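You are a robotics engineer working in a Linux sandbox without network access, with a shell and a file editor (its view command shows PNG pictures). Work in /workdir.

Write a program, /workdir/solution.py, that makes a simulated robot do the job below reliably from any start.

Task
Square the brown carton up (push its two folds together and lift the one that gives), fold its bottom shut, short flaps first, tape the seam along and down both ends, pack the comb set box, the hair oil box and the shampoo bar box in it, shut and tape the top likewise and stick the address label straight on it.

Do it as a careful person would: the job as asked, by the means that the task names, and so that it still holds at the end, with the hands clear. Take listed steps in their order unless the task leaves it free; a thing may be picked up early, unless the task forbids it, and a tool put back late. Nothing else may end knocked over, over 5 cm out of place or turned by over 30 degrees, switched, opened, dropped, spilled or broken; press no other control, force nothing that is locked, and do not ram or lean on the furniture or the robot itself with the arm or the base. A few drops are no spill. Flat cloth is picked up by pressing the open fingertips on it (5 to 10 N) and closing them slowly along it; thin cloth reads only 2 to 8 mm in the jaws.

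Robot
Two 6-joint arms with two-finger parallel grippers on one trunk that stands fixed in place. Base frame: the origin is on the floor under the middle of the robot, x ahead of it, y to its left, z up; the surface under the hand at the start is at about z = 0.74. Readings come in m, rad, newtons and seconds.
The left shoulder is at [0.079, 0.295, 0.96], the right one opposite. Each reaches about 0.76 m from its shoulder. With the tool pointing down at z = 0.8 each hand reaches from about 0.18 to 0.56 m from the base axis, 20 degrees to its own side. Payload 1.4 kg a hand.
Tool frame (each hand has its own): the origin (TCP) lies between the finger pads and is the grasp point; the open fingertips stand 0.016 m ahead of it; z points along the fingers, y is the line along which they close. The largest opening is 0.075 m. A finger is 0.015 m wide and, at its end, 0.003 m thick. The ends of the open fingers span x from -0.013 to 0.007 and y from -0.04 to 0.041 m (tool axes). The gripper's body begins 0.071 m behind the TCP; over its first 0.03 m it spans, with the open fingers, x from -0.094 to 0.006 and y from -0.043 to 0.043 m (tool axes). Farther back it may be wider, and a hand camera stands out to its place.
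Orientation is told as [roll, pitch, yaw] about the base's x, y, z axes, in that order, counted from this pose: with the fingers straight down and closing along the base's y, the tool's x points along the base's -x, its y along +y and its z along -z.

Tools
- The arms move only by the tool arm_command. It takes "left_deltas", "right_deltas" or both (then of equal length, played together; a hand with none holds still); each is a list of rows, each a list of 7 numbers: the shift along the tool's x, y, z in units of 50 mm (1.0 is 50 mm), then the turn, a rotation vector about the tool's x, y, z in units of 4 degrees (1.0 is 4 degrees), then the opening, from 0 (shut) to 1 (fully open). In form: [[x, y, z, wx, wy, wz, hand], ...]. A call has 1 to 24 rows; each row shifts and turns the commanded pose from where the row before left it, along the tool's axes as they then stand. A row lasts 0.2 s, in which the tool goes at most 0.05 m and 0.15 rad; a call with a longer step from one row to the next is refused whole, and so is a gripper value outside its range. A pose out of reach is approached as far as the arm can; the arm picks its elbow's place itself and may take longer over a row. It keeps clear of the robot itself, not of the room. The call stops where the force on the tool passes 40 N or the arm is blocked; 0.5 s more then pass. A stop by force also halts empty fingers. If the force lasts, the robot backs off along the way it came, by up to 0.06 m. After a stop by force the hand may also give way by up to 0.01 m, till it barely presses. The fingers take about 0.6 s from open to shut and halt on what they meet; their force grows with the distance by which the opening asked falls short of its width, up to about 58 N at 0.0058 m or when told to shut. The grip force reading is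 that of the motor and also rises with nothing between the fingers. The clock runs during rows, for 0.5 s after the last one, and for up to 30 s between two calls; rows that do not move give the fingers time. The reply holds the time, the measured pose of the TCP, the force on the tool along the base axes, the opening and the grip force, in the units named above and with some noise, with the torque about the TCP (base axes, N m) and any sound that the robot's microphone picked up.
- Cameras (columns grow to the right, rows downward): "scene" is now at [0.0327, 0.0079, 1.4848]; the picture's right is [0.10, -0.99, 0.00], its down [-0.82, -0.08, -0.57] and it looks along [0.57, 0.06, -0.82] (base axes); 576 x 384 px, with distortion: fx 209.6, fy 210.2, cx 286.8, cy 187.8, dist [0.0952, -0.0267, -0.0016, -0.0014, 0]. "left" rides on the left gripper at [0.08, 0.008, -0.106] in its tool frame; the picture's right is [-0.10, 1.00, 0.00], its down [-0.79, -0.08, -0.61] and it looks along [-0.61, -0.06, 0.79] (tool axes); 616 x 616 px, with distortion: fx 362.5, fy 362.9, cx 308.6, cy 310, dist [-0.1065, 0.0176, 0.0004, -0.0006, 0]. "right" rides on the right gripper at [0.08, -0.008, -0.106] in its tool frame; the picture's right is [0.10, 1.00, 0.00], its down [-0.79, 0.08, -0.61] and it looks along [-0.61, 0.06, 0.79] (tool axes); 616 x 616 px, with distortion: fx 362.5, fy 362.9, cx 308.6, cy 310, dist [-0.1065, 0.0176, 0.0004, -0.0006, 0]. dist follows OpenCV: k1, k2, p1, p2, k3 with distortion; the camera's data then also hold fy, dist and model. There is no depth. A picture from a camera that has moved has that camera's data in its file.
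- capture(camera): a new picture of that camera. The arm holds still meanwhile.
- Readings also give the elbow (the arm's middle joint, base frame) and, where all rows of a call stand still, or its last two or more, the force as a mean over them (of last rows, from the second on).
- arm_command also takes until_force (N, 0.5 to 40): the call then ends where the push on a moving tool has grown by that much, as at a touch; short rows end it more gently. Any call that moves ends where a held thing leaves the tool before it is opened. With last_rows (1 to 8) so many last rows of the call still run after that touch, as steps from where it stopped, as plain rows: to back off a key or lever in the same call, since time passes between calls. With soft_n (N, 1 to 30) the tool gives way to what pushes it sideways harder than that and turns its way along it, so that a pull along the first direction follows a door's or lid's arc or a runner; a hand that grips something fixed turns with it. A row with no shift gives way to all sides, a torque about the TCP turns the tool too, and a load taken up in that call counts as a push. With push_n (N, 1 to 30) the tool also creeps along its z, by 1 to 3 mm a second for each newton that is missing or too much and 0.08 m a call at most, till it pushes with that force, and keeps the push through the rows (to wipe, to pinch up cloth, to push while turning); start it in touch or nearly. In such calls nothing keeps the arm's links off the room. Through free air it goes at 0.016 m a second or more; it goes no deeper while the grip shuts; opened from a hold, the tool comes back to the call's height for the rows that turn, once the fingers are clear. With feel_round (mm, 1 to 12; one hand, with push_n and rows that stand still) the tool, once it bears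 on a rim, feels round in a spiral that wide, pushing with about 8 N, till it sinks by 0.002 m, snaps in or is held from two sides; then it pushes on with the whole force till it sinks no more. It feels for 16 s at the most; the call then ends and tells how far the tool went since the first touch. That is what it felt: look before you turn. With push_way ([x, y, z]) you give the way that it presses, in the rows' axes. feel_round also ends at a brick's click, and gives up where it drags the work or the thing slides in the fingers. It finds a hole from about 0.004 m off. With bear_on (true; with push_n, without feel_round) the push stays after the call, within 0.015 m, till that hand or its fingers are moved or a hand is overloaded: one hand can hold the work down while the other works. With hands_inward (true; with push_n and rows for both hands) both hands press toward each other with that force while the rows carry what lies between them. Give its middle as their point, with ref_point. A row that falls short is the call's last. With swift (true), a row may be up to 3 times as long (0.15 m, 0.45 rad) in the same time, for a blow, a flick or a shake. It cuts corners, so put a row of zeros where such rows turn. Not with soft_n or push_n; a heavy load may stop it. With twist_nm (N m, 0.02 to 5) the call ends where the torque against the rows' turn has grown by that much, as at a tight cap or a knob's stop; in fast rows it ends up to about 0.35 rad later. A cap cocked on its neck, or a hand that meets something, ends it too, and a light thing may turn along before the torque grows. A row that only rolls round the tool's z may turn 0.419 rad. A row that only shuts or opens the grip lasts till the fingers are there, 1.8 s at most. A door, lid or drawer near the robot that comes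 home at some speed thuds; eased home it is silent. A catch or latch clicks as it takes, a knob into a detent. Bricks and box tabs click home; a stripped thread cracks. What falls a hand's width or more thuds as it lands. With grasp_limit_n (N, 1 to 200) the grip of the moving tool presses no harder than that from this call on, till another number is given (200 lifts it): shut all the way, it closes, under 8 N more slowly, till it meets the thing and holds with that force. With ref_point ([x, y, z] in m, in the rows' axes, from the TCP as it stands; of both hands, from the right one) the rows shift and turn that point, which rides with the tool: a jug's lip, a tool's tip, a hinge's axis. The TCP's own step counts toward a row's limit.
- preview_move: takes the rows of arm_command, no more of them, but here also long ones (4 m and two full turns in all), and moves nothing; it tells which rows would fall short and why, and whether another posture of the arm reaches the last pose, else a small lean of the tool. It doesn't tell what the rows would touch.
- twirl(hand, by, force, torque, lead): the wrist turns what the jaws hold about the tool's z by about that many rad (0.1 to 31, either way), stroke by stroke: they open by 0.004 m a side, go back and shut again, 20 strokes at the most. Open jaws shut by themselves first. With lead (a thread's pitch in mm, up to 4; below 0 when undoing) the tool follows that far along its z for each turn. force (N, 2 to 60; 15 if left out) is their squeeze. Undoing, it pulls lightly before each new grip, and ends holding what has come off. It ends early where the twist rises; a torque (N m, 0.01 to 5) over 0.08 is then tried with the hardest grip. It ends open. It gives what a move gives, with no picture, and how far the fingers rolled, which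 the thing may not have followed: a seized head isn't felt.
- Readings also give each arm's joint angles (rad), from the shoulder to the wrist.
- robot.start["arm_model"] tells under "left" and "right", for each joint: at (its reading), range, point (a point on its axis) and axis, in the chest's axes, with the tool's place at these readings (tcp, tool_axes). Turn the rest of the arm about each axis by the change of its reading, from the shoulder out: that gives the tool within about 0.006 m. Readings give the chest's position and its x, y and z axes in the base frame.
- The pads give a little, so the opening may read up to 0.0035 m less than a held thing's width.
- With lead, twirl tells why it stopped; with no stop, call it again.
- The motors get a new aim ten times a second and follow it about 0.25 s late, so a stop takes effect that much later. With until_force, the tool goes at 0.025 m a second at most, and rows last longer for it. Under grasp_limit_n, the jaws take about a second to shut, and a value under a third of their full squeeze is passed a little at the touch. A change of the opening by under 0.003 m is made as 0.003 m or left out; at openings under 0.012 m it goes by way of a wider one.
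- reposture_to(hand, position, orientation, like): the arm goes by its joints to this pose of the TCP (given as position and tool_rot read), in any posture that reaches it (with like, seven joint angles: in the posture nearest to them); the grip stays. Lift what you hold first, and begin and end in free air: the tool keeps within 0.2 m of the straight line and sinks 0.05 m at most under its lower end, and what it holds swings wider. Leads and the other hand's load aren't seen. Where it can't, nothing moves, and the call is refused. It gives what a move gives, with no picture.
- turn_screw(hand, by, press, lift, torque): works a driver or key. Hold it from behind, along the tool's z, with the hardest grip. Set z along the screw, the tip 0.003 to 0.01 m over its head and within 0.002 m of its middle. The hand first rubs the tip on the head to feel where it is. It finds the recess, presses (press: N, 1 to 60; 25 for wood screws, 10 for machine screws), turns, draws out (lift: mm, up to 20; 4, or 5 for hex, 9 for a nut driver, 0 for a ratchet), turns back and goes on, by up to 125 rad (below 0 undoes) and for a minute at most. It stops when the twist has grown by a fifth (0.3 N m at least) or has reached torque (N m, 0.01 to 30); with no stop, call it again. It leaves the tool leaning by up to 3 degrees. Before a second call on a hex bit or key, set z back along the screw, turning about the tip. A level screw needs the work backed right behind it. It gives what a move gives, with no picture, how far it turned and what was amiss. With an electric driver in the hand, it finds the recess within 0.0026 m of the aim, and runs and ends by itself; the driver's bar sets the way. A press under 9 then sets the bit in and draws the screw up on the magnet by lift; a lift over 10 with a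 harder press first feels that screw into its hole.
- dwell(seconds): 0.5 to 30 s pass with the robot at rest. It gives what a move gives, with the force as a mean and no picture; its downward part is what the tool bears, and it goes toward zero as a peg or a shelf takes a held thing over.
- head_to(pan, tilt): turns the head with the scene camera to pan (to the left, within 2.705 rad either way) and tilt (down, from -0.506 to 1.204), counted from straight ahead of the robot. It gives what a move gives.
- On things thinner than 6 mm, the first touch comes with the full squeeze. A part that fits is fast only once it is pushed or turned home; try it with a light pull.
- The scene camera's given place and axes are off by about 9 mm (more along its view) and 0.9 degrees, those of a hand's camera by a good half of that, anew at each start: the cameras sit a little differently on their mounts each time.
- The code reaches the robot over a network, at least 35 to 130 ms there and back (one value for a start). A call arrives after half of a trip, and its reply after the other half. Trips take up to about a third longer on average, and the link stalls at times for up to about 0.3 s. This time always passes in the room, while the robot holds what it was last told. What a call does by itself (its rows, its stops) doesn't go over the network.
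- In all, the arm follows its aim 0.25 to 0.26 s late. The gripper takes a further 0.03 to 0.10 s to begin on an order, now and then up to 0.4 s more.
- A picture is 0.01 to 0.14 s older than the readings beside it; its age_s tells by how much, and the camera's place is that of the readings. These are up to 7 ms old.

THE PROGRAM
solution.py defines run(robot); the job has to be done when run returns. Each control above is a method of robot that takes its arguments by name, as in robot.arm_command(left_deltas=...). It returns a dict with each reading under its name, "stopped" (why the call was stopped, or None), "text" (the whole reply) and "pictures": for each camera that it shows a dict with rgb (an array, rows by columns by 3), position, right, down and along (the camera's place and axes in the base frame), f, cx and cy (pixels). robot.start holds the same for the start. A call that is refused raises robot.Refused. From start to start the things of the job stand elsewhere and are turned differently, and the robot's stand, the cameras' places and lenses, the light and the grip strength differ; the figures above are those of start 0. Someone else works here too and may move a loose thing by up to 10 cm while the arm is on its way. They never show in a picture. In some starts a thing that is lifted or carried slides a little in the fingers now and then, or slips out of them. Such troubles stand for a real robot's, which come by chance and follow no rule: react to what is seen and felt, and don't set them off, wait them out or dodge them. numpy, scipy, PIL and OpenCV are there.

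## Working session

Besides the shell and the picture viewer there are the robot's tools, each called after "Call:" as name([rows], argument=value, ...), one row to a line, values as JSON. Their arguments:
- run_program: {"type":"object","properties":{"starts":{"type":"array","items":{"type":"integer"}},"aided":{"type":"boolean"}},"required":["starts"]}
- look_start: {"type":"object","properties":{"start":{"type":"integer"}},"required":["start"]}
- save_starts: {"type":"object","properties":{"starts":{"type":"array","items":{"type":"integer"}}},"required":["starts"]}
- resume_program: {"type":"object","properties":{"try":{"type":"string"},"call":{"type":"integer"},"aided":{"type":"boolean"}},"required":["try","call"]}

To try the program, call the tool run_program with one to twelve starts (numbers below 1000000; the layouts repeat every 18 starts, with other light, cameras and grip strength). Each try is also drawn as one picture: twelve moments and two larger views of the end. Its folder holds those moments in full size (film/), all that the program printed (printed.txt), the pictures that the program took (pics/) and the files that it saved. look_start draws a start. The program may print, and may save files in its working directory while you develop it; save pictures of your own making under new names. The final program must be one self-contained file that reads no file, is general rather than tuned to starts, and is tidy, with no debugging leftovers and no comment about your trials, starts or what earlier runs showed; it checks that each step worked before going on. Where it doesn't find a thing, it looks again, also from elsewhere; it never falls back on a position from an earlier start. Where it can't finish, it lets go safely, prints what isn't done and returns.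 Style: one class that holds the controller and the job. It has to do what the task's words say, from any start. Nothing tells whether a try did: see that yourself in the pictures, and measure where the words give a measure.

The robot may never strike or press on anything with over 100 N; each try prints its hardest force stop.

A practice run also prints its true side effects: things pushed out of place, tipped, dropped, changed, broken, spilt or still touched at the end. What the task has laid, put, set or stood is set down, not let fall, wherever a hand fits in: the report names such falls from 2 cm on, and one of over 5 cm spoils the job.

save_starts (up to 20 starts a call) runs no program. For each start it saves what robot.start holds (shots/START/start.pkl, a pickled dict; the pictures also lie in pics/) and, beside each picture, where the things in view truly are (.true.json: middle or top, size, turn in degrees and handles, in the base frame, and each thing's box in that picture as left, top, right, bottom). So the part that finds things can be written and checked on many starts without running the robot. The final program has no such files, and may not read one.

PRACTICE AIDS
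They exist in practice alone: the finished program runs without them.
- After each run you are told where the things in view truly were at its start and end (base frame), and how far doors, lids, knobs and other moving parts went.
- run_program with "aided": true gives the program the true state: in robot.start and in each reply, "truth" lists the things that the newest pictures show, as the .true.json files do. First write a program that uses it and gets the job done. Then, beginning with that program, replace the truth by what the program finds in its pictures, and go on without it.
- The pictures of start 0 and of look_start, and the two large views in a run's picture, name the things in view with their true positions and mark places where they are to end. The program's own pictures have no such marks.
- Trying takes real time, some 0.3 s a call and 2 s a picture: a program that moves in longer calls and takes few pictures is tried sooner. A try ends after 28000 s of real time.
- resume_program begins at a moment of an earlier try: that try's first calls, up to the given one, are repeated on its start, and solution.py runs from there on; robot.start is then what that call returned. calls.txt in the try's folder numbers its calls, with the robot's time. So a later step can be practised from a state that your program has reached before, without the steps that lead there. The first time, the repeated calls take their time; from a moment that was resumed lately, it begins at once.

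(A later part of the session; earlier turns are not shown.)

Call:
run_program(starts=[148,215,131,132,135,137,141,142,128,129], aided=true)

```text
start 148: the program ran to its end; ended at 1451 s after 796 calls; force stops 0; side effects: post gun is still touched; picture: runs/105_start148/film.png
truly, at the start (base frame, m): brown carton middle [0.445, 0.288, 0.742], turned -33.0 degrees; comb set box middle [0.221, 0.336, 0.753], turned -45.0 degrees; brown carton inside top [0.42, 0.251, 0.828], turned -33.0 degrees; hair oil box middle [0.226, 0.445, 0.76], turned -45.0 degrees; shampoo bar box middle [0.302, 0.491, 0.756], turned 114.0 degrees; address label middle [0.364, 0.571, 0.815], turned -32.0 degrees; brown carton left wall middle [0.415, 0.307, 0.749], turned to 2.0 degrees (shut 90.0, open 0.0); brown carton left top flap middle [0.465, 0.382, 0.749], turned to 0.0 degrees (shut 90.0, open 0.0); brown carton left bottom flap middle [0.366, 0.232, 0.749], turned to 0.0 degrees (shut 90.0, open 0.0); label feeder middle [0.378, 0.593, 0.777], turned -32.0 degrees; brown carton front top flap middle [0.497, 0.366, 0.742], turned to 0.0 degrees (shut 90.0, open 0.0); brown carton front bottom flap middle [0.393, 0.21, 0.742], turned to 0.0 degrees (shut 90.0, open 0.0); brown carton back bottom flap middle [0.535, 0.116, 0.752], turned to 0.0 degrees (shut 90.0, open 0.0); brown carton right bottom flap middle [0.566, 0.1, 0.745], turned to -0.0 degrees (shut 90.0, open 0.0); brown carton back wall middle [0.586, 0.194, 0.752], turned to 178.0 degrees (shut 90.0, open 0.0); brown carton back top flap middle [0.638, 0.272, 0.752], turned to 0.0 degrees (shut 90.0, open 0.0)
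truly, at the end (base frame, m): brown carton middle [0.375, 0.078, 0.876], turned -19.0 degrees; comb set box middle [0.221, 0.336, 0.753], turned -45.0 degrees; brown carton inside top [0.404, 0.16, 0.921], turned -19.0 degrees; hair oil box middle [0.226, 0.445, 0.76], turned -45.0 degrees; shampoo bar box middle [0.302, 0.491, 0.756], turned 114.0 degrees; address label middle [0.364, 0.571, 0.815], turned -32.0 degrees; red tape gun middle [0.194, 0.228, 1.055], turned -18.0 degrees; brown carton back bottom flap middle [0.424, 0.199, 0.927], turned to 90.4 degrees (shut 90.0, open 0.0); brown carton left bottom flap middle [0.331, 0.183, 0.918], turned to 97.4 degrees (shut 90.0, open 0.0); brown carton back wall middle [0.438, 0.24, 0.876], turned to 92.3 degrees (shut 90.0, open 0.0); brown carton front bottom flap middle [0.389, 0.119, 0.927], turned to 90.4 degrees (shut 90.0, open 0.0); brown carton left wall middle [0.292, 0.199, 0.876], turned to 87.7 degrees (shut 90.0, open 0.0); brown carton right bottom flap middle [0.482, 0.135, 0.919], turned to 95.7 degrees (shut 90.0, open 0.0); brown carton right wall middle [0.522, 0.119, 0.876], turned to 87.7 degrees (shut 90.0, open 0.0); brown carton left top flap middle [0.292, 0.199, 0.787], turned to 0.2 degrees (shut 90.0, open 0.0); brown carton front top flap middle [0.375, 0.078, 0.783], turned to 0.4 degrees (shut 90.0, open 0.0)
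truly, parts that move: brown carton left wall turns from 90 (shut) to 0 (open) degrees: 2 at the start, 2 to 134.3 on the way, 87.7 at the end; brown carton left top flap turns from 90 (shut) to 0 (open) degrees: 0 at the start, 0 to 0.3 on the way, 0.2 at the end; brown carton left bottom flap turns from 90 (shut) to 0 (open) degrees: 0 at the start, -1.5 to 161 on the way, 97.4 at the end; brown carton front top flap turns from 90 (shut) to 0 (open) degrees: 0 at the start, -0.8 to 2.5 on the way, 0.4 at the end; brown carton front bottom flap turns from 90 (shut) to 0 (open) degrees: 0 at the start, -1.4 to 90.7 on the way, 90.4 at the end; brown carton back bottom flap turns from 90 (shut) to 0 (open) degrees: 0 at the start, -11.5 to 90.4 on the way, 90.4 at the end; brown carton right bottom flap turns from 90 (shut) to 0 (open) degrees: -0 at the start, -0.5 to 158.3 on the way, 95.7 at the end; brown carton back wall turns from 90 (shut) to 0 (open) degrees: 178 at the start, 45.7 to 178 on the way, 92.3 at the end

start 215: the program ran to its end; ended at 338 s after 148 calls; force stops 0; side effects: none; picture: runs/105_start215/film.png
truly, at the start (base frame, m): brown carton middle [0.388, -0.263, 0.742], turned -122.0 degrees; comb set box middle [0.536, 0.074, 0.753], turned -146.0 degrees; brown carton inside top [0.351, -0.239, 0.828], turned -122.0 degrees; hair oil box middle [0.519, -0.074, 0.76], turned -131.0 degrees; shampoo bar box middle [0.552, -0.155, 0.756], turned -151.0 degrees; address label middle [0.675, -0.161, 0.815], turned -138.0 degrees; brown carton back bottom flap middle [0.218, -0.356, 0.752], turned to 0.0 degrees (shut 90.0, open 0.0); brown carton back wall middle [0.297, -0.407, 0.752], turned to 178.0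 degrees (shut 90.0, open 0.0); brown carton front bottom flap middle [0.309, -0.213, 0.742], turned to 0.0 degrees (shut 90.0, open 0.0); brown carton left bottom flap middle [0.331, -0.185, 0.749], turned to 0.0 degrees (shut 90.0, open 0.0); brown carton left wall middle [0.407, -0.233, 0.749], turned to 2.0 degrees (shut 90.0, open 0.0); brown carton back top flap middle [0.377, -0.457, 0.752], turned to 0.0 degrees (shut 90.0, open 0.0); brown carton front top flap middle [0.468, -0.313, 0.742], turned to 0.0 degrees (shut 90.0, open 0.0); brown carton left top flap middle [0.483, -0.282, 0.749], turned to 0.0 degrees (shut 90.0, open 0.0); red tape gun middle [0.113, -0.566, 0.769], turned -34.0 degrees; carton leaflet middle [0.585, -0.616, 0.873], turned -152.0 degrees
truly, at the end (base frame, m): brown carton middle [0.388, -0.263, 0.742], turned -122.0 degrees; comb set box middle [0.536, 0.074, 0.753], turned -146.0 degrees; brown carton inside top [0.351, -0.239, 0.828], turned -122.0 degrees; hair oil box middle [0.519, -0.074, 0.76], turned -131.0 degrees; shampoo bar box middle [0.552, -0.155, 0.756], turned -151.0 degrees; address label middle [0.675, -0.161, 0.815], turned -138.0 degrees; brown carton back bottom flap middle [0.218, -0.356, 0.752], turned to 0.0 degrees (shut 90.0, open 0.0); brown carton right bottom flap middle [0.203, -0.388, 0.745], turned to -0.0 degrees (shut 90.0, open 0.0); brown carton back wall middle [0.297, -0.407, 0.752], turned to 178.0 degrees (shut 90.0, open 0.0); brown carton front bottom flap middle [0.309, -0.213, 0.742], turned to 0.0 degrees (shut 90.0, open 0.0); brown carton left bottom flap middle [0.331, -0.185, 0.749], turned to 0.0 degrees (shut 90.0, open 0.0); brown carton back top flap middle [0.377,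 -0.457, 0.752], turned to 0.0 degrees (shut 90.0, open 0.0); brown carton left wall middle [0.407, -0.233, 0.749], turned to 2.0 degrees (shut 90.0, open 0.0); brown carton front top flap middle [0.468, -0.313, 0.742], turned to 0.0 degrees (shut 90.0, open 0.0); brown carton left top flap middle [0.483, -0.282, 0.749], turned to 0.0 degrees (shut 90.0, open 0.0)
truly, parts that move: brown carton back bottom flap turns from 90 (shut) to 0 (open) degrees: 0 at the start, 0 to 0 on the way, 0 at the end; brown carton back wall turns from 90 (shut) to 0 (open) degrees: 178 at the start, 178 to 178 on the way, 178 at the end; brown carton front bottom flap turns from 90 (shut) to 0 (open) degrees: 0 at the start, 0 to 0 on the way, 0 at the end; brown carton left bottom flap turns from 90 (shut) to 0 (open) degrees: 0 at the start, 0 to 0 on the way, 0 at the end; brown carton left wall turns from 90 (shut) to 0 (open) degrees: 2 at the start, 2 to 2 on the way, 2 at the end; brown carton back top flap turns from 90 (shut) to 0 (open) degrees: 0 at the start, 0 to 0 on the way, 0 at the end; brown carton front top flap turns from 90 (shut) to 0 (open) degrees: 0 at the start, 0 to 0 on the way, 0 at the end; brown carton left top flap turns from 90 (shut) to 0 (open) degrees: 0 at the start, 0 to 0 on the way, 0 at the end

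start 131: the program ran to its end; ended at 1526 s after 967 calls; force stops 0; side effects: none; picture: runs/105_start131/film.png
truly, at the start (base frame, m): brown carton middle [0.456, -0.07, 0.742], turned -98.0 degrees; comb set box middle [0.304, 0.163, 0.753], turned -94.0 degrees; brown carton inside top [0.411, -0.064, 0.828], turned -98.0 degrees; hair oil box middle [0.377, 0.196, 0.76], turned -88.0 degrees; shampoo bar box middle [0.443, 0.161, 0.756], turned -89.0 degrees; address label middle [0.56, 0.176, 0.815], turned -100.0 degrees; brown carton back bottom flap middle [0.339, -0.225, 0.752], turned to 0.0 degrees (shut 90.0, open 0.0); brown carton front bottom flap middle [0.363, -0.057, 0.742], turned to 0.0 degrees (shut 90.0, open 0.0); brown carton left bottom flap middle [0.371, -0.022, 0.749], turned to 0.0 degrees (shut 90.0, open 0.0); brown carton back wall middle [0.432, -0.238, 0.752], turned to 178.0 degrees (shut 90.0, open 0.0); brown carton left wall middle [0.46, -0.035, 0.749], turned to 2.0 degrees (shut 90.0, open 0.0); label feeder middle [0.586, 0.172, 0.777], turned -100.0 degrees; brown carton back top flap middle [0.525, -0.251, 0.752], turned to 0.0 degrees (shut 90.0, open 0.0); brown carton front top flap middle [0.548, -0.083, 0.742], turned to 0.0 degrees (shut 90.0, open 0.0); brown carton left top flap middle [0.55, -0.048, 0.749], turned to 0.0 degrees (shut 90.0, open 0.0); red tape gun middle [0.443, -0.434, 0.769], turned 7.0 degrees
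truly, at the end (base frame, m): brown carton middle [0.487, -0.011, 0.792], turned -43.0 degrees; address label middle [0.449, -0.05, 0.845], turned -133.0 degrees; brown carton back top flap middle [0.403, -0.111, 0.843], turned to 90.2 degrees (shut 90.0, open 0.0); brown carton back wall middle [0.373, -0.143, 0.792], turned to 92.3 degrees (shut 90.0, open 0.0); brown carton left top flap middle [0.373, -0.022, 0.835], turned to 95.1 degrees (shut 90.0, open 0.0); brown carton right top flap middle [0.487, -0.132, 0.839], turned to 89.9 degrees (shut 90.0, open 0.0); brown carton left wall middle [0.34, 0.006, 0.792], turned to 87.7 degrees (shut 90.0, open 0.0); brown carton front top flap middle [0.457, -0.043, 0.843], turned to 90.0 degrees (shut 90.0, open 0.0); brown carton back bottom flap middle [0.403, -0.111, 0.742], turned to 90.0 degrees (shut 90.0, open 0.0); brown carton right wall middle [0.519, -0.16, 0.792], turned to 87.7 degrees (shut 90.0, open 0.0); red tape gun middle [0.442, -0.432, 0.769], turned 7.0 degrees
truly, parts that move: brown carton back bottom flap turns from 90 (shut) to 0 (open) degrees: 0 at the start, -10.7 to 90.2 on the way, 90 at the end; brown carton front bottom flap turns from 90 (shut) to 0 (open) degrees: 0 at the start, 0 to 90.6 on the way, 90.2 at the end; brown carton left bottom flap turns from 90 (shut) to 0 (open) degrees: 0 at the start, -0.2 to 160.7 on the way, 89.7 at the end; brown carton back wall turns from 90 (shut) to 0 (open) degrees: 178 at the start, 46.4 to 178 on the way, 92.3 at the end; brown carton left wall turns from 90 (shut) to 0 (open) degrees: 2 at the start, 2 to 133.6 on the way, 87.7 at the end; brown carton back top flap turns from 90 (shut) to 0 (open) degrees: 0 at the start, -0.1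 to 90.3 on the way, 90.2 at the end; brown carton front top flap turns from 90 (shut) to 0 (open) degrees: 0 at the start, -4.4 to 90 on the way, 90 at the end; brown carton left top flap turns from 90 (shut) to 0 (open) degrees: 0 at the start, -1.9 to 157.3 on the way, 95.1 at the end

start 132: the program ran to its end; ended at 1614 s after 1015 calls; force stops 0; side effects: none; picture: runs/105_start132/film.png
truly, at the start (base frame, m): brown carton middle [0.488, 0.012, 0.742], turned -82.0 degrees; comb set box middle [0.367, 0.275, 0.753], turned 96.0 degrees; brown carton inside top [0.444, 0.006, 0.828], turned -82.0 degrees; hair oil box middle [0.482, 0.244, 0.76], turned -81.0 degrees; shampoo bar box middle [0.56, 0.229, 0.756], turned -95.0 degrees; address label middle [0.661, 0.266, 0.815], turned -104.0 degrees; brown carton back bottom flap middle [0.419, -0.17, 0.752], turned to 0.0 degrees (shut 90.0, open 0.0); brown carton front bottom flap middle [0.395, -0.001, 0.742], turned to 0.0 degrees (shut 90.0, open 0.0); brown carton left bottom flap middle [0.394, 0.034, 0.749], turned to 0.0 degrees (shut 90.0, open 0.0); brown carton back wall middle [0.512, -0.156, 0.752], turned to 178.0 degrees (shut 90.0, open 0.0); brown carton left wall middle [0.483, 0.047, 0.749], turned to 2.0 degrees (shut 90.0, open 0.0); brown carton back top flap middle [0.605, -0.143, 0.752], turned to 0.0 degrees (shut 90.0, open 0.0); brown carton front top flap middle [0.581, 0.025, 0.742], turned to 0.0 degrees (shut 90.0, open 0.0); brown carton left top flap middle [0.572, 0.059, 0.749], turned to 0.0 degrees (shut 90.0, open 0.0); red tape gun middle [0.508, -0.373, 0.769], turned 11.0 degrees; label feeder middle [0.686, 0.26, 0.777], turned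 -104.0 degrees
truly, at the end (base frame, m): brown carton middle [0.487, -0.016, 0.792], turned -42.0 degrees; address label middle [0.452, -0.054, 0.845], turned -132.0 degrees; brown carton back top flap middle [0.405, -0.118, 0.843], turned to 90.2 degrees (shut 90.0, open 0.0); brown carton back wall middle [0.377, -0.15, 0.792], turned to 92.3 degrees (shut 90.0, open 0.0); brown carton left top flap middle [0.374, -0.03, 0.835], turned to 95.5 degrees (shut 90.0, open 0.0); brown carton right top flap middle [0.49, -0.136, 0.839], turned to 89.9 degrees (shut 90.0, open 0.0); brown carton left wall middle [0.341, -0.002, 0.792], turned to 87.7 degrees (shut 90.0, open 0.0); brown carton front top flap middle [0.458, -0.048, 0.843], turned to 90.0 degrees (shut 90.0, open 0.0); brown carton back bottom flap middle [0.405, -0.118, 0.742], turned to 90.0 degrees (shut 90.0, open 0.0); brown carton right wall middle [0.523, -0.164, 0.792], turned to 87.7 degrees (shut 90.0, open 0.0); red tape gun middle [0.505, -0.376, 0.769], turned 11.0 degrees
truly, parts that move: brown carton back bottom flap turns from 90 (shut) to 0 (open) degrees: 0 at the start, -10.4 to 90.4 on the way, 90 at the end; brown carton front bottom flap turns from 90 (shut) to 0 (open) degrees: 0 at the start, 0 to 90.6 on the way, 90 at the end; brown carton left bottom flap turns from 90 (shut) to 0 (open) degrees: 0 at the start, 0 to 160.9 on the way, 89.7 at the end; brown carton back wall turns from 90 (shut) to 0 (open) degrees: 178 at the start, 46.2 to 178 on the way, 92.3 at the end; brown carton left wall turns from 90 (shut) to 0 (open) degrees: 2 at the start, 2 to 133.8 on the way, 87.7 at the end; brown carton back top flap turns from 90 (shut) to 0 (open) degrees: 0 at the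 start, -0.6 to 90.3 on the way, 90.2 at the end; brown carton front top flap turns from 90 (shut) to 0 (open) degrees: 0 at the start, -0.4 to 90 on the way, 90 at the end; brown carton left top flap turns from 90 (shut) to 0 (open) degrees: 0 at the start, -0.4 to 158 on the way, 95.5 at the end

start 135: the program ran to its end; ended at 1570 s after 1004 calls; force stops 0; side effects: none; picture: runs/105_start135/film.png
truly, at the start (base frame, m): brown carton middle [0.423, -0.051, 0.742], turned -85.0 degrees; comb set box middle [0.279, 0.196, 0.753], turned -68.0 degrees; brown carton inside top [0.379, -0.055, 0.828], turned -85.0 degrees; hair oil box middle [0.377, 0.177, 0.76], turned -82.0 degrees; shampoo bar box middle [0.463, 0.181, 0.756], turned 74.0 degrees; address label middle [0.563, 0.205, 0.815], turned -105.0 degrees; brown carton left bottom flap middle [0.33, -0.024, 0.749], turned to 0.0 degrees (shut 90.0, open 0.0); brown carton front bottom flap middle [0.33, -0.06, 0.742], turned to 0.0 degrees (shut 90.0, open 0.0); brown carton left wall middle [0.42, -0.016, 0.749], turned to 2.0 degrees (shut 90.0, open 0.0); brown carton back bottom flap middle [0.346, -0.229, 0.752], turned to 0.0 degrees (shut 90.0, open 0.0); label feeder middle [0.589, 0.198, 0.777], turned -105.0 degrees; brown carton back wall middle [0.439, -0.22, 0.752], turned to 178.0 degrees (shut 90.0, open 0.0); brown carton left top flap middle [0.509, -0.008, 0.749], turned to 0.0 degrees (shut 90.0, open 0.0); brown carton front top flap middle [0.517, -0.042, 0.742], turned to 0.0 degrees (shut 90.0, open 0.0); brown carton back top flap middle [0.532, -0.211, 0.752], turned to 0.0 degrees (shut 90.0, open 0.0)
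truly, at the end (base frame, m): brown carton middle [0.468, -0.006, 0.792], turned -37.0 degrees; address label middle [0.436, -0.054, 0.845], turned -127.0 degrees; brown carton back top flap middle [0.394, -0.114, 0.843], turned to 90.2 degrees (shut 90.0, open 0.0); brown carton back wall middle [0.368, -0.149, 0.792], turned to 92.3 degrees (shut 90.0, open 0.0); brown carton left top flap middle [0.356, -0.028, 0.835], turned to 96.0 degrees (shut 90.0, open 0.0); brown carton right top flap middle [0.479, -0.126, 0.839], turned to 90.0 degrees (shut 90.0, open 0.0); brown carton front top flap middle [0.441, -0.041, 0.843], turned to 90.3 degrees (shut 90.0, open 0.0); brown carton left wall middle [0.321, -0.004, 0.792], turned to 87.7 degrees (shut 90.0, open 0.0); brown carton back bottom flap middle [0.394, -0.114, 0.742], turned to 90.0 degrees (shut 90.0, open 0.0); red tape gun middle [0.441, -0.414, 0.769], turned 14.0 degrees; brown carton right wall middle [0.515, -0.151, 0.792], turned to 87.7 degrees (shut 90.0, open 0.0)
truly, parts that move: brown carton left bottom flap turns from 90 (shut) to 0 (open) degrees: 0 at the start, -0.4 to 160.5 on the way, 90.5 at the end; brown carton front bottom flap turns from 90 (shut) to 0 (open) degrees: 0 at the start, -0.6 to 90.6 on the way, 90 at the end; brown carton left wall turns from 90 (shut) to 0 (open) degrees: 2 at the start, 2 to 132.8 on the way, 87.7 at the end; brown carton back bottom flap turns from 90 (shut) to 0 (open) degrees: 0 at the start, -10.1 to 90.4 on the way, 90 at the end; brown carton back wall turns from 90 (shut) to 0 (open) degrees: 178 at the start, 47.2 to 178 on the way, 92.3 at the end; brown carton left top flap turns from 90 (shut) to 0 (open) degrees: 0 at the start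, -1.5 to 158.6 on the way, 96 at the end; brown carton front top flap turns from 90 (shut) to 0 (open) degrees: 0 at the start, -4.8 to 90.3 on the way, 90.3 at the end; brown carton back top flap turns from 90 (shut) to 0 (open) degrees: 0 at the start, -0.2 to 90.3 on the way, 90.2 at the end

start 137: the program ran to its end; ended at 1549 s after 979 calls; force stops 0; side effects: none; picture: runs/105_start137/film.png
truly, at the start (base frame, m): brown carton middle [0.366, -0.064, 0.742], turned -100.0 degrees; comb set box middle [0.239, 0.234, 0.753], turned 81.0 degrees; brown carton inside top [0.322, -0.056, 0.828], turned -100.0 degrees; hair oil box middle [0.326, 0.175, 0.76], turned -91.0 degrees; shampoo bar box middle [0.409, 0.174, 0.756], turned -89.0 degrees; address label middle [0.511, 0.208, 0.815], turned -112.0 degrees; brown carton left bottom flap middle [0.283, -0.013, 0.749], turned to 0.0 degrees (shut 90.0, open 0.0); brown carton front bottom flap middle [0.274, -0.047, 0.742], turned to 0.0 degrees (shut 90.0, open 0.0); brown carton left wall middle [0.372, -0.029, 0.749], turned to 2.0 degrees (shut 90.0, open 0.0); label feeder middle [0.535, 0.198, 0.777], turned -112.0 degrees; brown carton back bottom flap middle [0.244, -0.215, 0.752], turned to 0.0 degrees (shut 90.0, open 0.0); brown carton left top flap middle [0.461, -0.045, 0.749], turned to 0.0 degrees (shut 90.0, open 0.0); brown carton back wall middle [0.337, -0.231, 0.752], turned to 178.0 degrees (shut 90.0, open 0.0); brown carton front top flap middle [0.458, -0.08, 0.742], turned to 0.0 degrees (shut 90.0, open 0.0); brown carton back top flap middle [0.429, -0.247, 0.752], turned to 0.0 degrees (shut 90.0, open 0.0); red tape gun middle [0.378,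 -0.432, 0.769], turned 7.0 degrees
truly, at the end (base frame, m): brown carton middle [0.473, -0.009, 0.792], turned -40.0 degrees; address label middle [0.438, -0.055, 0.845], turned -130.0 degrees; brown carton back top flap middle [0.394, -0.113, 0.843], turned to 90.2 degrees (shut 90.0, open 0.0); brown carton back wall middle [0.366, -0.146, 0.792], turned to 92.3 degrees (shut 90.0, open 0.0); brown carton left top flap middle [0.36, -0.025, 0.835], turned to 95.9 degrees (shut 90.0, open 0.0); brown carton right top flap middle [0.478, -0.129, 0.839], turned to 90.0 degrees (shut 90.0, open 0.0); brown carton front top flap middle [0.445, -0.042, 0.843], turned to 90.3 degrees (shut 90.0, open 0.0); brown carton left wall middle [0.326, 0.001, 0.792], turned to 87.7 degrees (shut 90.0, open 0.0); red tape gun middle [0.378, -0.433, 0.769], turned 6.0 degrees; brown carton back bottom flap middle [0.394, -0.113, 0.742], turned to 90.0 degrees (shut 90.0, open 0.0); brown carton right wall middle [0.512, -0.156, 0.792], turned to 87.7 degrees (shut 90.0, open 0.0); label feeder middle [0.535, 0.198, 0.777], turned -112.0 degrees
truly, parts that move: brown carton left bottom flap turns from 90 (shut) to 0 (open) degrees: 0 at the start, 0 to 161.1 on the way, 89.7 at the end; brown carton front bottom flap turns from 90 (shut) to 0 (open) degrees: 0 at the start, -0.1 to 90.6 on the way, 90 at the end; brown carton left wall turns from 90 (shut) to 0 (open) degrees: 2 at the start, 2 to 134.2 on the way, 87.7 at the end; brown carton back bottom flap turns from 90 (shut) to 0 (open) degrees: 0 at the start, -10.4 to 90.5 on the way, 90 at the end; brown carton left top flap turns from 90 (shut) to 0 (open) degrees: 0 at the start, -1.4 to 158.5 on the way, 95.9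 at the end; brown carton back wall turns from 90 (shut) to 0 (open) degrees: 178 at the start, 45.8 to 178 on the way, 92.3 at the end; brown carton front top flap turns from 90 (shut) to 0 (open) degrees: 0 at the start, -5 to 90.3 on the way, 90.3 at the end; brown carton back top flap turns from 90 (shut) to 0 (open) degrees: 0 at the start, 0 to 90.3 on the way, 90.2 at the end

start 141: the program ran to its end; ended at 1568 s after 1046 calls; force stops 0; side effects: none; picture: runs/105_start141/film.png
truly, at the start (base frame, m): brown carton middle [0.347, 0.016, 0.742], turned -80.0 degrees; comb set box middle [0.25, 0.243, 0.753], turned -84.0 degrees; brown carton inside top [0.303, 0.008, 0.828], turned -80.0 degrees; hair oil box middle [0.327, 0.26, 0.76], turned -97.0 degrees; shampoo bar box middle [0.41, 0.23, 0.756], turned -99.0 degrees; address label middle [0.51, 0.25, 0.815], turned -90.0 degrees; brown carton left bottom flap middle [0.252, 0.035, 0.749], turned to 0.0 degrees (shut 90.0, open 0.0); brown carton front bottom flap middle [0.254, 0.0, 0.742], turned to 0.0 degrees (shut 90.0, open 0.0); brown carton left wall middle [0.341, 0.051, 0.749], turned to 2.0 degrees (shut 90.0, open 0.0); brown carton back bottom flap middle [0.283, -0.167, 0.752], turned to 0.0 degrees (shut 90.0, open 0.0); brown carton left top flap middle [0.429, 0.066, 0.749], turned to 0.0 degrees (shut 90.0, open 0.0); brown carton back wall middle [0.376, -0.151, 0.752], turned to 178.0 degrees (shut 90.0, open 0.0); brown carton front top flap middle [0.439, 0.032, 0.742], turned to 0.0 degrees (shut 90.0, open 0.0); brown carton back top flap middle [0.468, -0.135, 0.752], turned to 0.0 degrees (shut 90.0, open 0.0); label feeder middle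 [0.536, 0.25, 0.777], turned -90.0 degrees; red tape gun middle [0.382, -0.348, 0.769], turned -3.0 degrees
truly, at the end (base frame, m): brown carton middle [0.473, -0.013, 0.792], turned -41.0 degrees; address label middle [0.439, -0.055, 0.845], turned -132.0 degrees; brown carton back top flap middle [0.391, -0.115, 0.843], turned to 90.2 degrees (shut 90.0, open 0.0); brown carton back wall middle [0.363, -0.148, 0.792], turned to 92.3 degrees (shut 90.0, open 0.0); red tape gun middle [0.373, -0.346, 0.769], turned -2.0 degrees; brown carton left top flap middle [0.36, -0.027, 0.834], turned to 96.9 degrees (shut 90.0, open 0.0); brown carton right top flap middle [0.476, -0.134, 0.839], turned to 89.9 degrees (shut 90.0, open 0.0); brown carton left wall middle [0.326, 0.0, 0.792], turned to 87.7 degrees (shut 90.0, open 0.0); brown carton front top flap middle [0.444, -0.046, 0.843], turned to 90.1 degrees (shut 90.0, open 0.0); brown carton back bottom flap middle [0.391, -0.115, 0.742], turned to 90.0 degrees (shut 90.0, open 0.0); brown carton right wall middle [0.509, -0.161, 0.792], turned to 87.7 degrees (shut 90.0, open 0.0); label feeder middle [0.535, 0.251, 0.777], turned -91.0 degrees
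truly, parts that move: brown carton left bottom flap turns from 90 (shut) to 0 (open) degrees: 0 at the start, -0.2 to 160.9 on the way, 89.7 at the end; brown carton front bottom flap turns from 90 (shut) to 0 (open) degrees: 0 at the start, -1.7 to 90.6 on the way, 90.1 at the end; brown carton left wall turns from 90 (shut) to 0 (open) degrees: 2 at the start, 2 to 134 on the way, 87.7 at the end; brown carton back bottom flap turns from 90 (shut) to 0 (open) degrees: 0 at the start, -9.8 to 90.4 on the way, 90 at the end; brown carton left top flap turns from 90 (shut) to 0 (open) degrees: 0 at the start, 0 to 160.1 on the way, 96.9 at the end; brown carton back wall turns from 90 (shut) to 0 (open) degrees: 178 at the start, 46 to 178 on the way, 92.3 at the end; brown carton front top flap turns from 90 (shut) to 0 (open) degrees: 0 at the start, -0.3 to 90.1 on the way, 90.1 at the end; brown carton back top flap turns from 90 (shut) to 0 (open) degrees: 0 at the start, 0 to 90.3 on the way, 90.2 at the end

start 142: the program ran to its end; ended at 1487 s after 960 calls; force stops 0; side effects: none; picture: runs/105_start142/film.png
truly, at the start (base frame, m): brown carton middle [0.432, -0.041, 0.742], turned -82.0 degrees; comb set box middle [0.303, 0.173, 0.753], turned -93.0 degrees; brown carton inside top [0.388, -0.047, 0.828], turned -82.0 degrees; hair oil box middle [0.414, 0.127, 0.76], turned -5.0 degrees; shampoo bar box middle [0.444, 0.215, 0.756], turned 123.0 degrees; address label middle [0.563, 0.178, 0.815], turned -93.0 degrees; brown carton front bottom flap middle [0.339, -0.054, 0.742], turned to 0.0 degrees (shut 90.0, open 0.0); brown carton left bottom flap middle [0.339, -0.018, 0.749], turned to 0.0 degrees (shut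 90.0, open 0.0); brown carton left wall middle [0.428, -0.006, 0.749], turned to 2.0 degrees (shut 90.0, open 0.0); brown carton back bottom flap middle [0.362, -0.222, 0.752], turned to 0.0 degrees (shut 90.0, open 0.0); brown carton back wall middle [0.455, -0.21, 0.752], turned to 178.0 degrees (shut 90.0, open 0.0); brown carton left top flap middle [0.517, 0.005, 0.749], turned to 0.0 degrees (shut 90.0, open 0.0); brown carton front top flap middle [0.525, -0.029, 0.742], turned to 0.0 degrees (shut 90.0, open 0.0); brown carton back top flap middle [0.548, -0.197, 0.752], turned to 0.0 degrees (shut 90.0, open 0.0); label feeder middle [0.589, 0.177, 0.777], turned -93.0 degrees; red tape gun middle [0.447, -0.447, 0.769], turned -11.0 degrees
truly, at the end (base frame, m): brown carton middle [0.473, -0.009, 0.792], turned -42.0 degrees; address label middle [0.438, -0.051, 0.845], turned -133.0 degrees; brown carton back top flap middle [0.391, -0.111, 0.843], turned to 90.2 degrees (shut 90.0, open 0.0); brown carton back wall middle [0.363, -0.143, 0.792], turned to 92.3 degrees (shut 90.0, open 0.0); brown carton left top flap middle [0.36, -0.022, 0.834], turned to 96.9 degrees (shut 90.0, open 0.0); brown carton right top flap middle [0.476, -0.129, 0.839], turned to 90.0 degrees (shut 90.0, open 0.0); brown carton left wall middle [0.326, 0.005, 0.792], turned to 87.7 degrees (shut 90.0, open 0.0); brown carton front top flap middle [0.444, -0.041, 0.843], turned to 90.3 degrees (shut 90.0, open 0.0); brown carton back bottom flap middle [0.391, -0.111, 0.742], turned to 90.0 degrees (shut 90.0, open 0.0); brown carton right wall middle [0.509, -0.157, 0.792], turned to 87.7 degrees (shut 90.0, open 0.0); red tape gun middle [0.446, -0.451, 0.769], turned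 -11.0 degrees
truly, parts that move: brown carton front bottom flap turns from 90 (shut) to 0 (open) degrees: 0 at the start, 0 to 90.6 on the way, 90.1 at the end; brown carton left bottom flap turns from 90 (shut) to 0 (open) degrees: 0 at the start, -0.1 to 161.3 on the way, 89.7 at the end; brown carton left wall turns from 90 (shut) to 0 (open) degrees: 2 at the start, 2 to 133.7 on the way, 87.7 at the end; brown carton back bottom flap turns from 90 (shut) to 0 (open) degrees: 0 at the start, -10.2 to 90.2 on the way, 90 at the end; brown carton back wall turns from 90 (shut) to 0 (open) degrees: 178 at the start, 46.3 to 178 on the way, 92.3 at the end; brown carton left top flap turns from 90 (shut) to 0 (open) degrees: 0 at the start, -0.1 to 160.1 on the way, 96.9 at the end; brown carton front top flap turns from 90 (shut) to 0 (open) degrees: 0 at the start, -7.3 to 90.3 on the way, 90.3 at the end; brown carton back top flap turns from 90 (shut) to 0 (open) degrees: 0 at the start, 0 to 90.3 on the way, 90.2 at the end

start 128: the program ran to its end; ended at 1684 s after 1102 calls; force stops 0; side effects: none; picture: runs/105_start128/film.png
truly, at the start (base frame, m): brown carton middle [0.424, -0.039, 0.742], turned -78.0 degrees; comb set box middle [0.336, 0.202, 0.753], turned -88.0 degrees; brown carton inside top [0.38, -0.048, 0.828], turned -78.0 degrees; hair oil box middle [0.43, 0.223, 0.76], turned -88.0 degrees; shampoo bar box middle [0.511, 0.222, 0.756], turned -78.0 degrees; address label middle [0.595, 0.255, 0.815], turned -91.0 degrees; brown carton left bottom flap middle [0.328, -0.023, 0.749], turned to 0.0 degrees (shut 90.0, open 0.0); brown carton front bottom flap middle [0.332, -0.058, 0.742], turned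 to 0.0 degrees (shut 90.0, open 0.0); brown carton left wall middle [0.416, -0.005, 0.749], turned to 2.0 degrees (shut 90.0, open 0.0); brown carton back bottom flap middle [0.367, -0.225, 0.752], turned to 0.0 degrees (shut 90.0, open 0.0); brown carton back wall middle [0.459, -0.205, 0.752], turned to 178.0 degrees (shut 90.0, open 0.0); label feeder middle [0.621, 0.254, 0.777], turned -91.0 degrees; brown carton left top flap middle [0.504, 0.014, 0.749], turned to 0.0 degrees (shut 90.0, open 0.0); brown carton front top flap middle [0.515, -0.019, 0.742], turned to 0.0 degrees (shut 90.0, open 0.0); brown carton back top flap middle [0.551, -0.185, 0.752], turned to 0.0 degrees (shut 90.0, open 0.0); red tape gun middle [0.463, -0.389, 0.769], turned 5.0 degrees
truly, at the end (base frame, m): brown carton middle [0.476, -0.011, 0.792], turned -42.0 degrees; address label middle [0.442, -0.053, 0.845], turned -132.0 degrees; brown carton back top flap middle [0.394, -0.113, 0.843], turned to 90.2 degrees (shut 90.0, open 0.0); brown carton back wall middle [0.365, -0.146, 0.792], turned to 92.3 degrees (shut 90.0, open 0.0); brown carton left top flap middle [0.363, -0.025, 0.833], turned to 97.7 degrees (shut 90.0, open 0.0); brown carton right top flap middle [0.478, -0.132, 0.839], turned to 90.0 degrees (shut 90.0, open 0.0); brown carton left wall middle [0.329, 0.002, 0.792], turned to 87.7 degrees (shut 90.0, open 0.0); brown carton front top flap middle [0.447, -0.044, 0.843], turned to 90.3 degrees (shut 90.0, open 0.0); brown carton back bottom flap middle [0.394, -0.113, 0.742], turned to 90.0 degrees (shut 90.0, open 0.0); brown carton right wall middle [0.512, -0.159, 0.792], turned to 87.7 degrees (shut 90.0, open 0.0); red tape gun middle [0.469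, -0.395, 0.769], turned 6.0 degrees
truly, parts that move: brown carton left bottom flap turns from 90 (shut) to 0 (open) degrees: 0 at the start, -0.5 to 161 on the way, 89.7 at the end; brown carton front bottom flap turns from 90 (shut) to 0 (open) degrees: 0 at the start, 0 to 90.6 on the way, 90.1 at the end; brown carton left wall turns from 90 (shut) to 0 (open) degrees: 2 at the start, 2 to 133.7 on the way, 87.7 at the end; brown carton back bottom flap turns from 90 (shut) to 0 (open) degrees: 0 at the start, -9.8 to 90.4 on the way, 90 at the end; brown carton back wall turns from 90 (shut) to 0 (open) degrees: 178 at the start, 46.3 to 178 on the way, 92.3 at the end; brown carton left top flap turns from 90 (shut) to 0 (open) degrees: 0 at the start, -0.5 to 161.4 on the way, 97.7 at the end; brown carton front top flap turns from 90 (shut) to 0 (open) degrees: 0 at the start, -3.3 to 90.3 on the way, 90.3 at the end; brown carton back top flap turns from 90 (shut) to 0 (open) degrees: 0 at the start, 0 to 90.3 on the way, 90.2 at the end

start 129: the program ran to its end; ended at 1683 s after 1094 calls; force stops 0; side effects: none; picture: runs/105_start129/film.png
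truly, at the start (base frame, m): comb set box middle [0.345, 0.205, 0.753], turned -90.0 degrees; brown carton inside top [0.457, -0.032, 0.828], turned -104.0 degrees; hair oil box middle [0.412, 0.267, 0.76], turned -85.0 degrees; shampoo bar box middle [0.505, 0.205, 0.756], turned -90.0 degrees; address label middle [0.599, 0.205, 0.815], turned -90.0 degrees; brown carton back bottom flap middle [0.368, -0.184, 0.752], turned to 0.0 degrees (shut 90.0, open 0.0); brown carton front bottom flap middle [0.41, -0.02, 0.742], turned to 0.0 degrees (shut 90.0, open 0.0); brown carton left bottom flap middle [0.422, 0.014, 0.749], turned to 0.0 degrees (shut 90.0, open 0.0); brown carton back wall middle [0.46, -0.207, 0.752], turned to 178.0 degrees (shut 90.0, open 0.0); brown carton left wall middle [0.509, -0.008, 0.749], turned to 2.0 degrees (shut 90.0, open 0.0); brown carton back top flap middle [0.551, -0.23, 0.752], turned to 0.0 degrees (shut 90.0, open 0.0); brown carton front top flap middle [0.592, -0.065, 0.742], turned to 0.0 degrees (shut 90.0, open 0.0); brown carton left top flap middle [0.596, -0.03, 0.749], turned to 0.0 degrees (shut 90.0, open 0.0); label feeder middle [0.625, 0.205, 0.777], turned -90.0 degrees
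truly, at the end (base frame, m): brown carton middle [0.472, -0.011, 0.792], turned -41.0 degrees; address label middle [0.44, -0.059, 0.845], turned -132.0 degrees; brown carton back top flap middle [0.392, -0.114, 0.843], turned to 90.2 degrees (shut 90.0, open 0.0); brown carton back wall middle [0.364, -0.147, 0.792], turned to 92.3 degrees (shut 90.0, open 0.0); brown carton left top flap middle [0.359, -0.026, 0.835], turned to 95.6 degrees (shut 90.0, open 0.0); brown carton right top flap middle [0.476, -0.131, 0.839], turned to 89.9 degrees (shut 90.0, open 0.0); brown carton left wall middle [0.325, 0.001, 0.792], turned to 87.7 degrees (shut 90.0, open 0.0); brown carton front top flap middle [0.444, -0.044, 0.843], turned to 90.0 degrees (shut 90.0, open 0.0); brown carton back bottom flap middle [0.392, -0.114, 0.742], turned to 90.0 degrees (shut 90.0, open 0.0); brown carton right wall middle [0.51, -0.158, 0.792], turned to 87.7 degrees (shut 90.0, open 0.0); red tape gun middle [0.491, -0.446, 0.769], turned 10.0 degrees
truly, parts that move: brown carton back bottom flap turns from 90 (shut) to 0 (open) degrees: 0 at the start, -11.2 to 90.1 on the way, 90 at the end; brown carton front bottom flap turns from 90 (shut) to 0 (open) degrees: 0 at the start, 0 to 90.6 on the way, 90 at the end; brown carton left bottom flap turns from 90 (shut) to 0 (open) degrees: 0 at the start, -1 to 160.5 on the way, 89.7 at the end; brown carton back wall turns from 90 (shut) to 0 (open) degrees: 178 at the start, 46.2 to 178 on the way, 92.3 at the end; brown carton left wall turns from 90 (shut) to 0 (open) degrees: 2 at the start, 2 to 133.8 on the way, 87.7 at the end; brown carton back top flap turns from 90 (shut) to 0 (open) degrees: 0 at the start, 0 to 90.3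 on the way, 90.2 at the end; brown carton front top flap turns from 90 (shut) to 0 (open) degrees: 0 at the start, -4.5 to 90 on the way, 90 at the end; brown carton left top flap turns from 90 (shut) to 0 (open) degrees: 0 at the start, -1 to 158.2 on the way, 95.6 at the end
```

```bash
cd /workdir; for s in 131 132 135 137 141 142 128 129; do echo == $s; grep -E "Trouble|FAILED|CRASH|STOP|REGAIN|MARK 13" runs/105_start$s/log.txt | cut -c1-170; done; for s in 215; do echo == $s; grep -E " DO |Trouble|FAILED|CRASH|STOP|TAPE|PACKED|REGAIN|MARK|SEE|glance" runs/105_start$s/log.txt | cut -c1-230 | tail -24; done; echo == 148;  grep -E " DO |Trouble|FAILED|CRASH|STOP|TAPE|PACKED|REGAIN|MARK" runs/105_start148/log.txt | cut -c1-230 | tail -48
```

```text
== 131
=== MARK 13 at call 967 t=1526 cpu=221
== 132
=== MARK 13 at call 1015 t=1613 cpu=214
== 135
=== MARK 13 at call 1004 t=1570 cpu=261
== 137
=== MARK 13 at call 979 t=1549 cpu=214
== 141
Trouble in trying to bend the left flap: the left flap jams.
   #229 STOP bend_flap+17 stopped in row 6 (right hand): the held thing left the tool; the commanded pose is now the measured one [] {'left': 0.003, 'right': 0.031}
Trouble in trying to bend the left flap: the arms were stopped (stopped in row 6 (right hand): the held thing left the tool).
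=== MARK 13 at call 1046 t=1568 cpu=195
== 142
=== MARK 13 at call 960 t=1487 cpu=269
== 128
Trouble in trying to pack the comb set box: the comb set box has been moved.
=== MARK 13 at call 1102 t=1684 cpu=197
== 129
Trouble in trying to tape the seam: the gun's roller is off its way.
   #834 STOP bend_flap+21 None ["left hand out of reach, approached as far as the arm can: row 1 (row 1: the arm can't take that pose from this posture; short by 0.0 m an
Trouble in trying to fold the short flaps: the arms were stopped (left hand out of reach, approached as far as the arm can: row 1 (row 1: the arm can't take that pose fro
   #840 REGAIN left
=== MARK 13 at call 1094 t=1682 cpu=196
== 215
=== MARK 0 at call 61 t=58 cpu=47
  SEE #67 p36 gun q [0.93] [ 0.107 -0.568] -35.3  off [-6. -2.] -1.3 tilt 0
 DO #67 moved('move_gun', 0, 'take') 0.00 to_x=0.273 to_y=-0.708 to_yaw=-5.72 tilt=-1.54 lean=12.9 lift_tilt=4.51 
    glance #72 p39 gun q [0.7] [ 0.114 -0.57 ] -34.9  off [ 1. -4.] -0.9 tilt 0
  SEE #97 p42 gun q [0.92] [ 0.266 -0.709] -6.1  off [-6. -3.] -0.1 tilt 0
=== MARK 1 at call 97 t=144 cpu=59
  SEE #103 p45 carton q [0.98] [ 0.386 -0.264] -32.2 [2. 0. 0. 0. 0.] TRUE W=2  off [-2. -1.] -0.2 tilt 0
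 DO #103 open_up(133,) 75.46 along=-0.0303 tilt=28.3 lean=-3.81 pitch=60 swing=35 pin=0.00842 slant=9.47 carton-trunk=74.3@open_up+35 carton-shampoo bar box=0.8@open_up+46 carton-feeder=0.3@open_up+46
Trouble in trying to square the carton up: there is no room for it.
  SEE #112 p48 carton q [0.97] [ 0.386 -0.265] -32.4 [2. 0. 0. 0. 0.] TRUE W=2  off [-2. -2.] -0.4 tilt 0
 DO #112 open_up(133,) 77.59 along=-0.0349 tilt=25.9 lean=-6 pitch=60.4 swing=35 pin=0.00806 slant=9.77 carton-trunk=76.4@open_up+35 carton-shampoo bar box=0.8@open_up+46 carton-feeder=0.3@open_up+46
Trouble in trying to square the carton up: there is no room for it.
  SEE #121 p51 carton q [0.98] [ 0.386 -0.265] -32.2 [2. 0. 0. 0. 0.] TRUE W=2  off [-2. -2.] -0.2 tilt 0
 DO #121 open_up(133,) 76.56 along=-0.03 tilt=27.4 lean=-4.1 pitch=59.7 swing=35 pin=0.00877 slant=9.22 carton-trunk=75.4@open_up+35 carton-shampoo bar box=0.8@open_up+46 carton-feeder=0.3@open_up+46
Trouble in trying to square the carton up: there is no room for it.
  SEE #130 p54 carton q [0.98] [ 0.386 -0.265] -32.3 [2. 0. 0. 0. 0.] TRUE W=2  off [-2. -2.] -0.3 tilt 0
 DO #130 open_up(133,) 76.66 along=-0.0274 tilt=27.6 lean=-3.41 pitch=59 swing=35 pin=0.0105 slant=9.64 carton-trunk=75.4@open_up+35 carton-shampoo bar box=0.8@open_up+46 carton-feeder=0.3@open_up+46
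Trouble in trying to square the carton up: there is no room for it.
  SEE #139 p57 carton q [0.98] [ 0.386 -0.265] -32.3 [2. 0. 0. 0. 0.] TRUE W=2  off [-2. -2.] -0.3 tilt 0
 DO #139 open_up(133,) 76.98 along=-0.0337 tilt=26.1 lean=-6.1 pitch=60.5 swing=35 pin=0.00673 slant=9.42 carton-trunk=75.8@open_up+35 carton-shampoo bar box=0.8@open_up+46 carton-feeder=0.3@open_up+46
Trouble in trying to square the carton up: there is no room for it.
  SEE #148 p60 carton q [0.98] [ 0.386 -0.264] -32.2 [2. 0. 0. 0. 0.] TRUE W=2  off [-2. -1.] -0.2 tilt 0
FAILED could not square the carton up
== 148
=== MARK 0 at call 61 t=57 cpu=44
 DO #67 moved('move_gun', 0, 'take') 3.30 to_x=0.663 to_y=-0.162 to_yaw=-40.2 tilt=0.237 lean=54.8 lift_tilt=-25 gun=1.2@take+2 gun-table=0.8@lay+17 right-reach=0.6@take_gun+6 right-tilt=0.5@take_gun+3
=== MARK 1 at call 96 t=144 cpu=59
 DO #102 turn_flat 0.00 turn=25 
 DO #119 slide_flat 1.01 left=-0.000576 right=-0.09 tilt=10 lean=29.4 x=0.498 y=0.144 yaw=-13.7 carton-gun=0.5@slide_flat+10 right-gun=0.5@slide_flat+16
 DO #139 open_up(133,) 0.92 along=-0.045 tilt=25.2 lean=26.4 pitch=47.3 swing=27.4 pin=-0.00721 slant=19.5 carton-gun=0.9@open_up+35
=== MARK 2 at call 169 t=313 cpu=220
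 DO #169 stand_up 0.08 x=0.429 y=0.135 yaw=-8.29 swing=44 
=== MARK 3 at call 193 t=354 cpu=223
 DO #193 bend_flap('left', 'left', 46) 0.00 along=0.01 tilt=28 
 DO #219 bend_flap('left', 'right', 46) 0.00 along=0.01 tilt=28 
 DO #249 slide_standing(0,) 0.43 left=4.38 right=46.6 x=0.486 y=0.0894 yaw=19.7 carton-table=0.4@slide_standing+12
 DO #270 shut_near 0.70 tilt=85 swing=7.24 left-reach=0.7@bend_flap+22
 DO #313 shut_far 0.00 tilt=65.4 lean=16.7 
=== MARK 4 at call 350 t=643 cpu=351
 DO #356 moved('move_gun', 0, 'take') 3.98 to_x=0.675 to_y=-0.182 to_yaw=-38.2 tilt=-0.521 lean=34.1 lift_tilt=-0.87 right-reach=2.4@grip_gun+9 gun-table=1.1@lay+17 gun=0.4@take+2
 DO #388 moved('move_gun', 180, 'take') 3.75 to_x=0.676 to_y=-0.171 to_yaw=-38.7 tilt=1.18 lean=-18.5 lift_tilt=-4.37 right-reach=2.4@grip_gun+9 gun-table=0.7@lay+17 gun=0.6@take+2
 DO #422 moved('move_gun', 180, 'take') 3.17 to_x=0.68 to_y=-0.172 to_yaw=-39.6 tilt=3.11 lean=-20.5 lift_tilt=-1.19 right-reach=1.9@grip_gun+9 gun-table=0.6@lay+17 gun=0.5@take+2
 DO #456 moved('move_gun', 0, None) 0.07 to_x=0.623 to_y=-0.0849 to_yaw=-1.04 tilt=-2.28 lean=26.6 lift_tilt=10.4 
 DO #488 moved('move_gun', 0, 'take') 3.98 to_x=0.675 to_y=-0.182 to_yaw=-38.2 tilt=-0.521 lean=34.1 lift_tilt=-0.87 right-reach=2.4@grip_gun+9 gun-table=1.1@lay+17 gun=0.4@take+2
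Trouble in trying to tape the seam: could not lay the gun ready.
 DO #534 moved('move_gun', 180, 'take') 3.69 to_x=0.696 to_y=-0.183 to_yaw=-38.3 tilt=5.73 lean=-23.8 lift_tilt=-0.569 right-reach=3.0@grip_gun+9 gun-table=0.5@lay+17
 DO #568 moved('move_gun', 180, 'take') 2.73 to_x=0.686 to_y=-0.189 to_yaw=-41.8 tilt=4.49 lean=-25 lift_tilt=-1.83 right-reach=1.6@grip_gun+9 gun-table=0.9@lay+17
 DO #597 slide_standing(0,) 0.90 left=-25.6 right=60 x=0.391 y=0.174 yaw=56.1 carton-table=0.9@slide_standing+12
 DO #618 slide_standing(1,) 0.92 left=53.9 right=45.3 x=0.468 y=0.0918 yaw=65.5 carton-table=0.9@slide_standing+12
 DO #640 take_gun(180, -15) 1.68 tilt=1.96 right-reach=1.7@grip_gun+9
 DO #658 tape_seam(6.5,) 4.46 midway=-0.045 slope=89 arms=3.7@lead+1 right-reach=0.8@tape_seam+26
Trouble in trying to tape the seam: the gun's roller is off its way.
 DO #686 lay('right',) 0.37 x=0.706 y=-0.157 yaw=-43.9 tilt=18.1 right-tilt=0.3@lay+11
  TAPE #712 p182 28 12 19 6 -2 -4 75 -1 -1 -1 -0 -2 -0 0 -1 -1 -1 -0
 DO #718 slide_standing(1,) 0.85 left=29.1 right=44.9 x=0.401 y=0.152 yaw=73.4 carton-table=0.9@slide_standing+12
 DO #736 take_gun(180, -15) 1.39 tilt=10.8 right-reach=1.3@grip_gun+9
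 DO #754 tape_seam(7.2,) 3.85 midway=-0.045 slope=89 arms=3.2@tape_seam+44 right-reach=0.7@tape_seam+26
   #784 STOP lead+1 None ['right hand out of reach, approached as far as the arm can: row 8 (row 8: the arm would meet the other arm; short by 0.008 m and 0.0 rad)'] {'left': 0.055, 'right': 0.003}
Trouble in trying to tape the seam: the arms were stopped (right hand out of reach, approached as far as the arm can: row 8 (row 8: the arm would meet the other arm).
   #788 REGAIN right
Trouble in trying to tape the seam: the left arm finds no free way.
Trouble in trying to tape the seam: the left arm finds no free way.
Trouble in trying to tape the seam: the left arm finds no free way.
FAILED could not tape the seam
```

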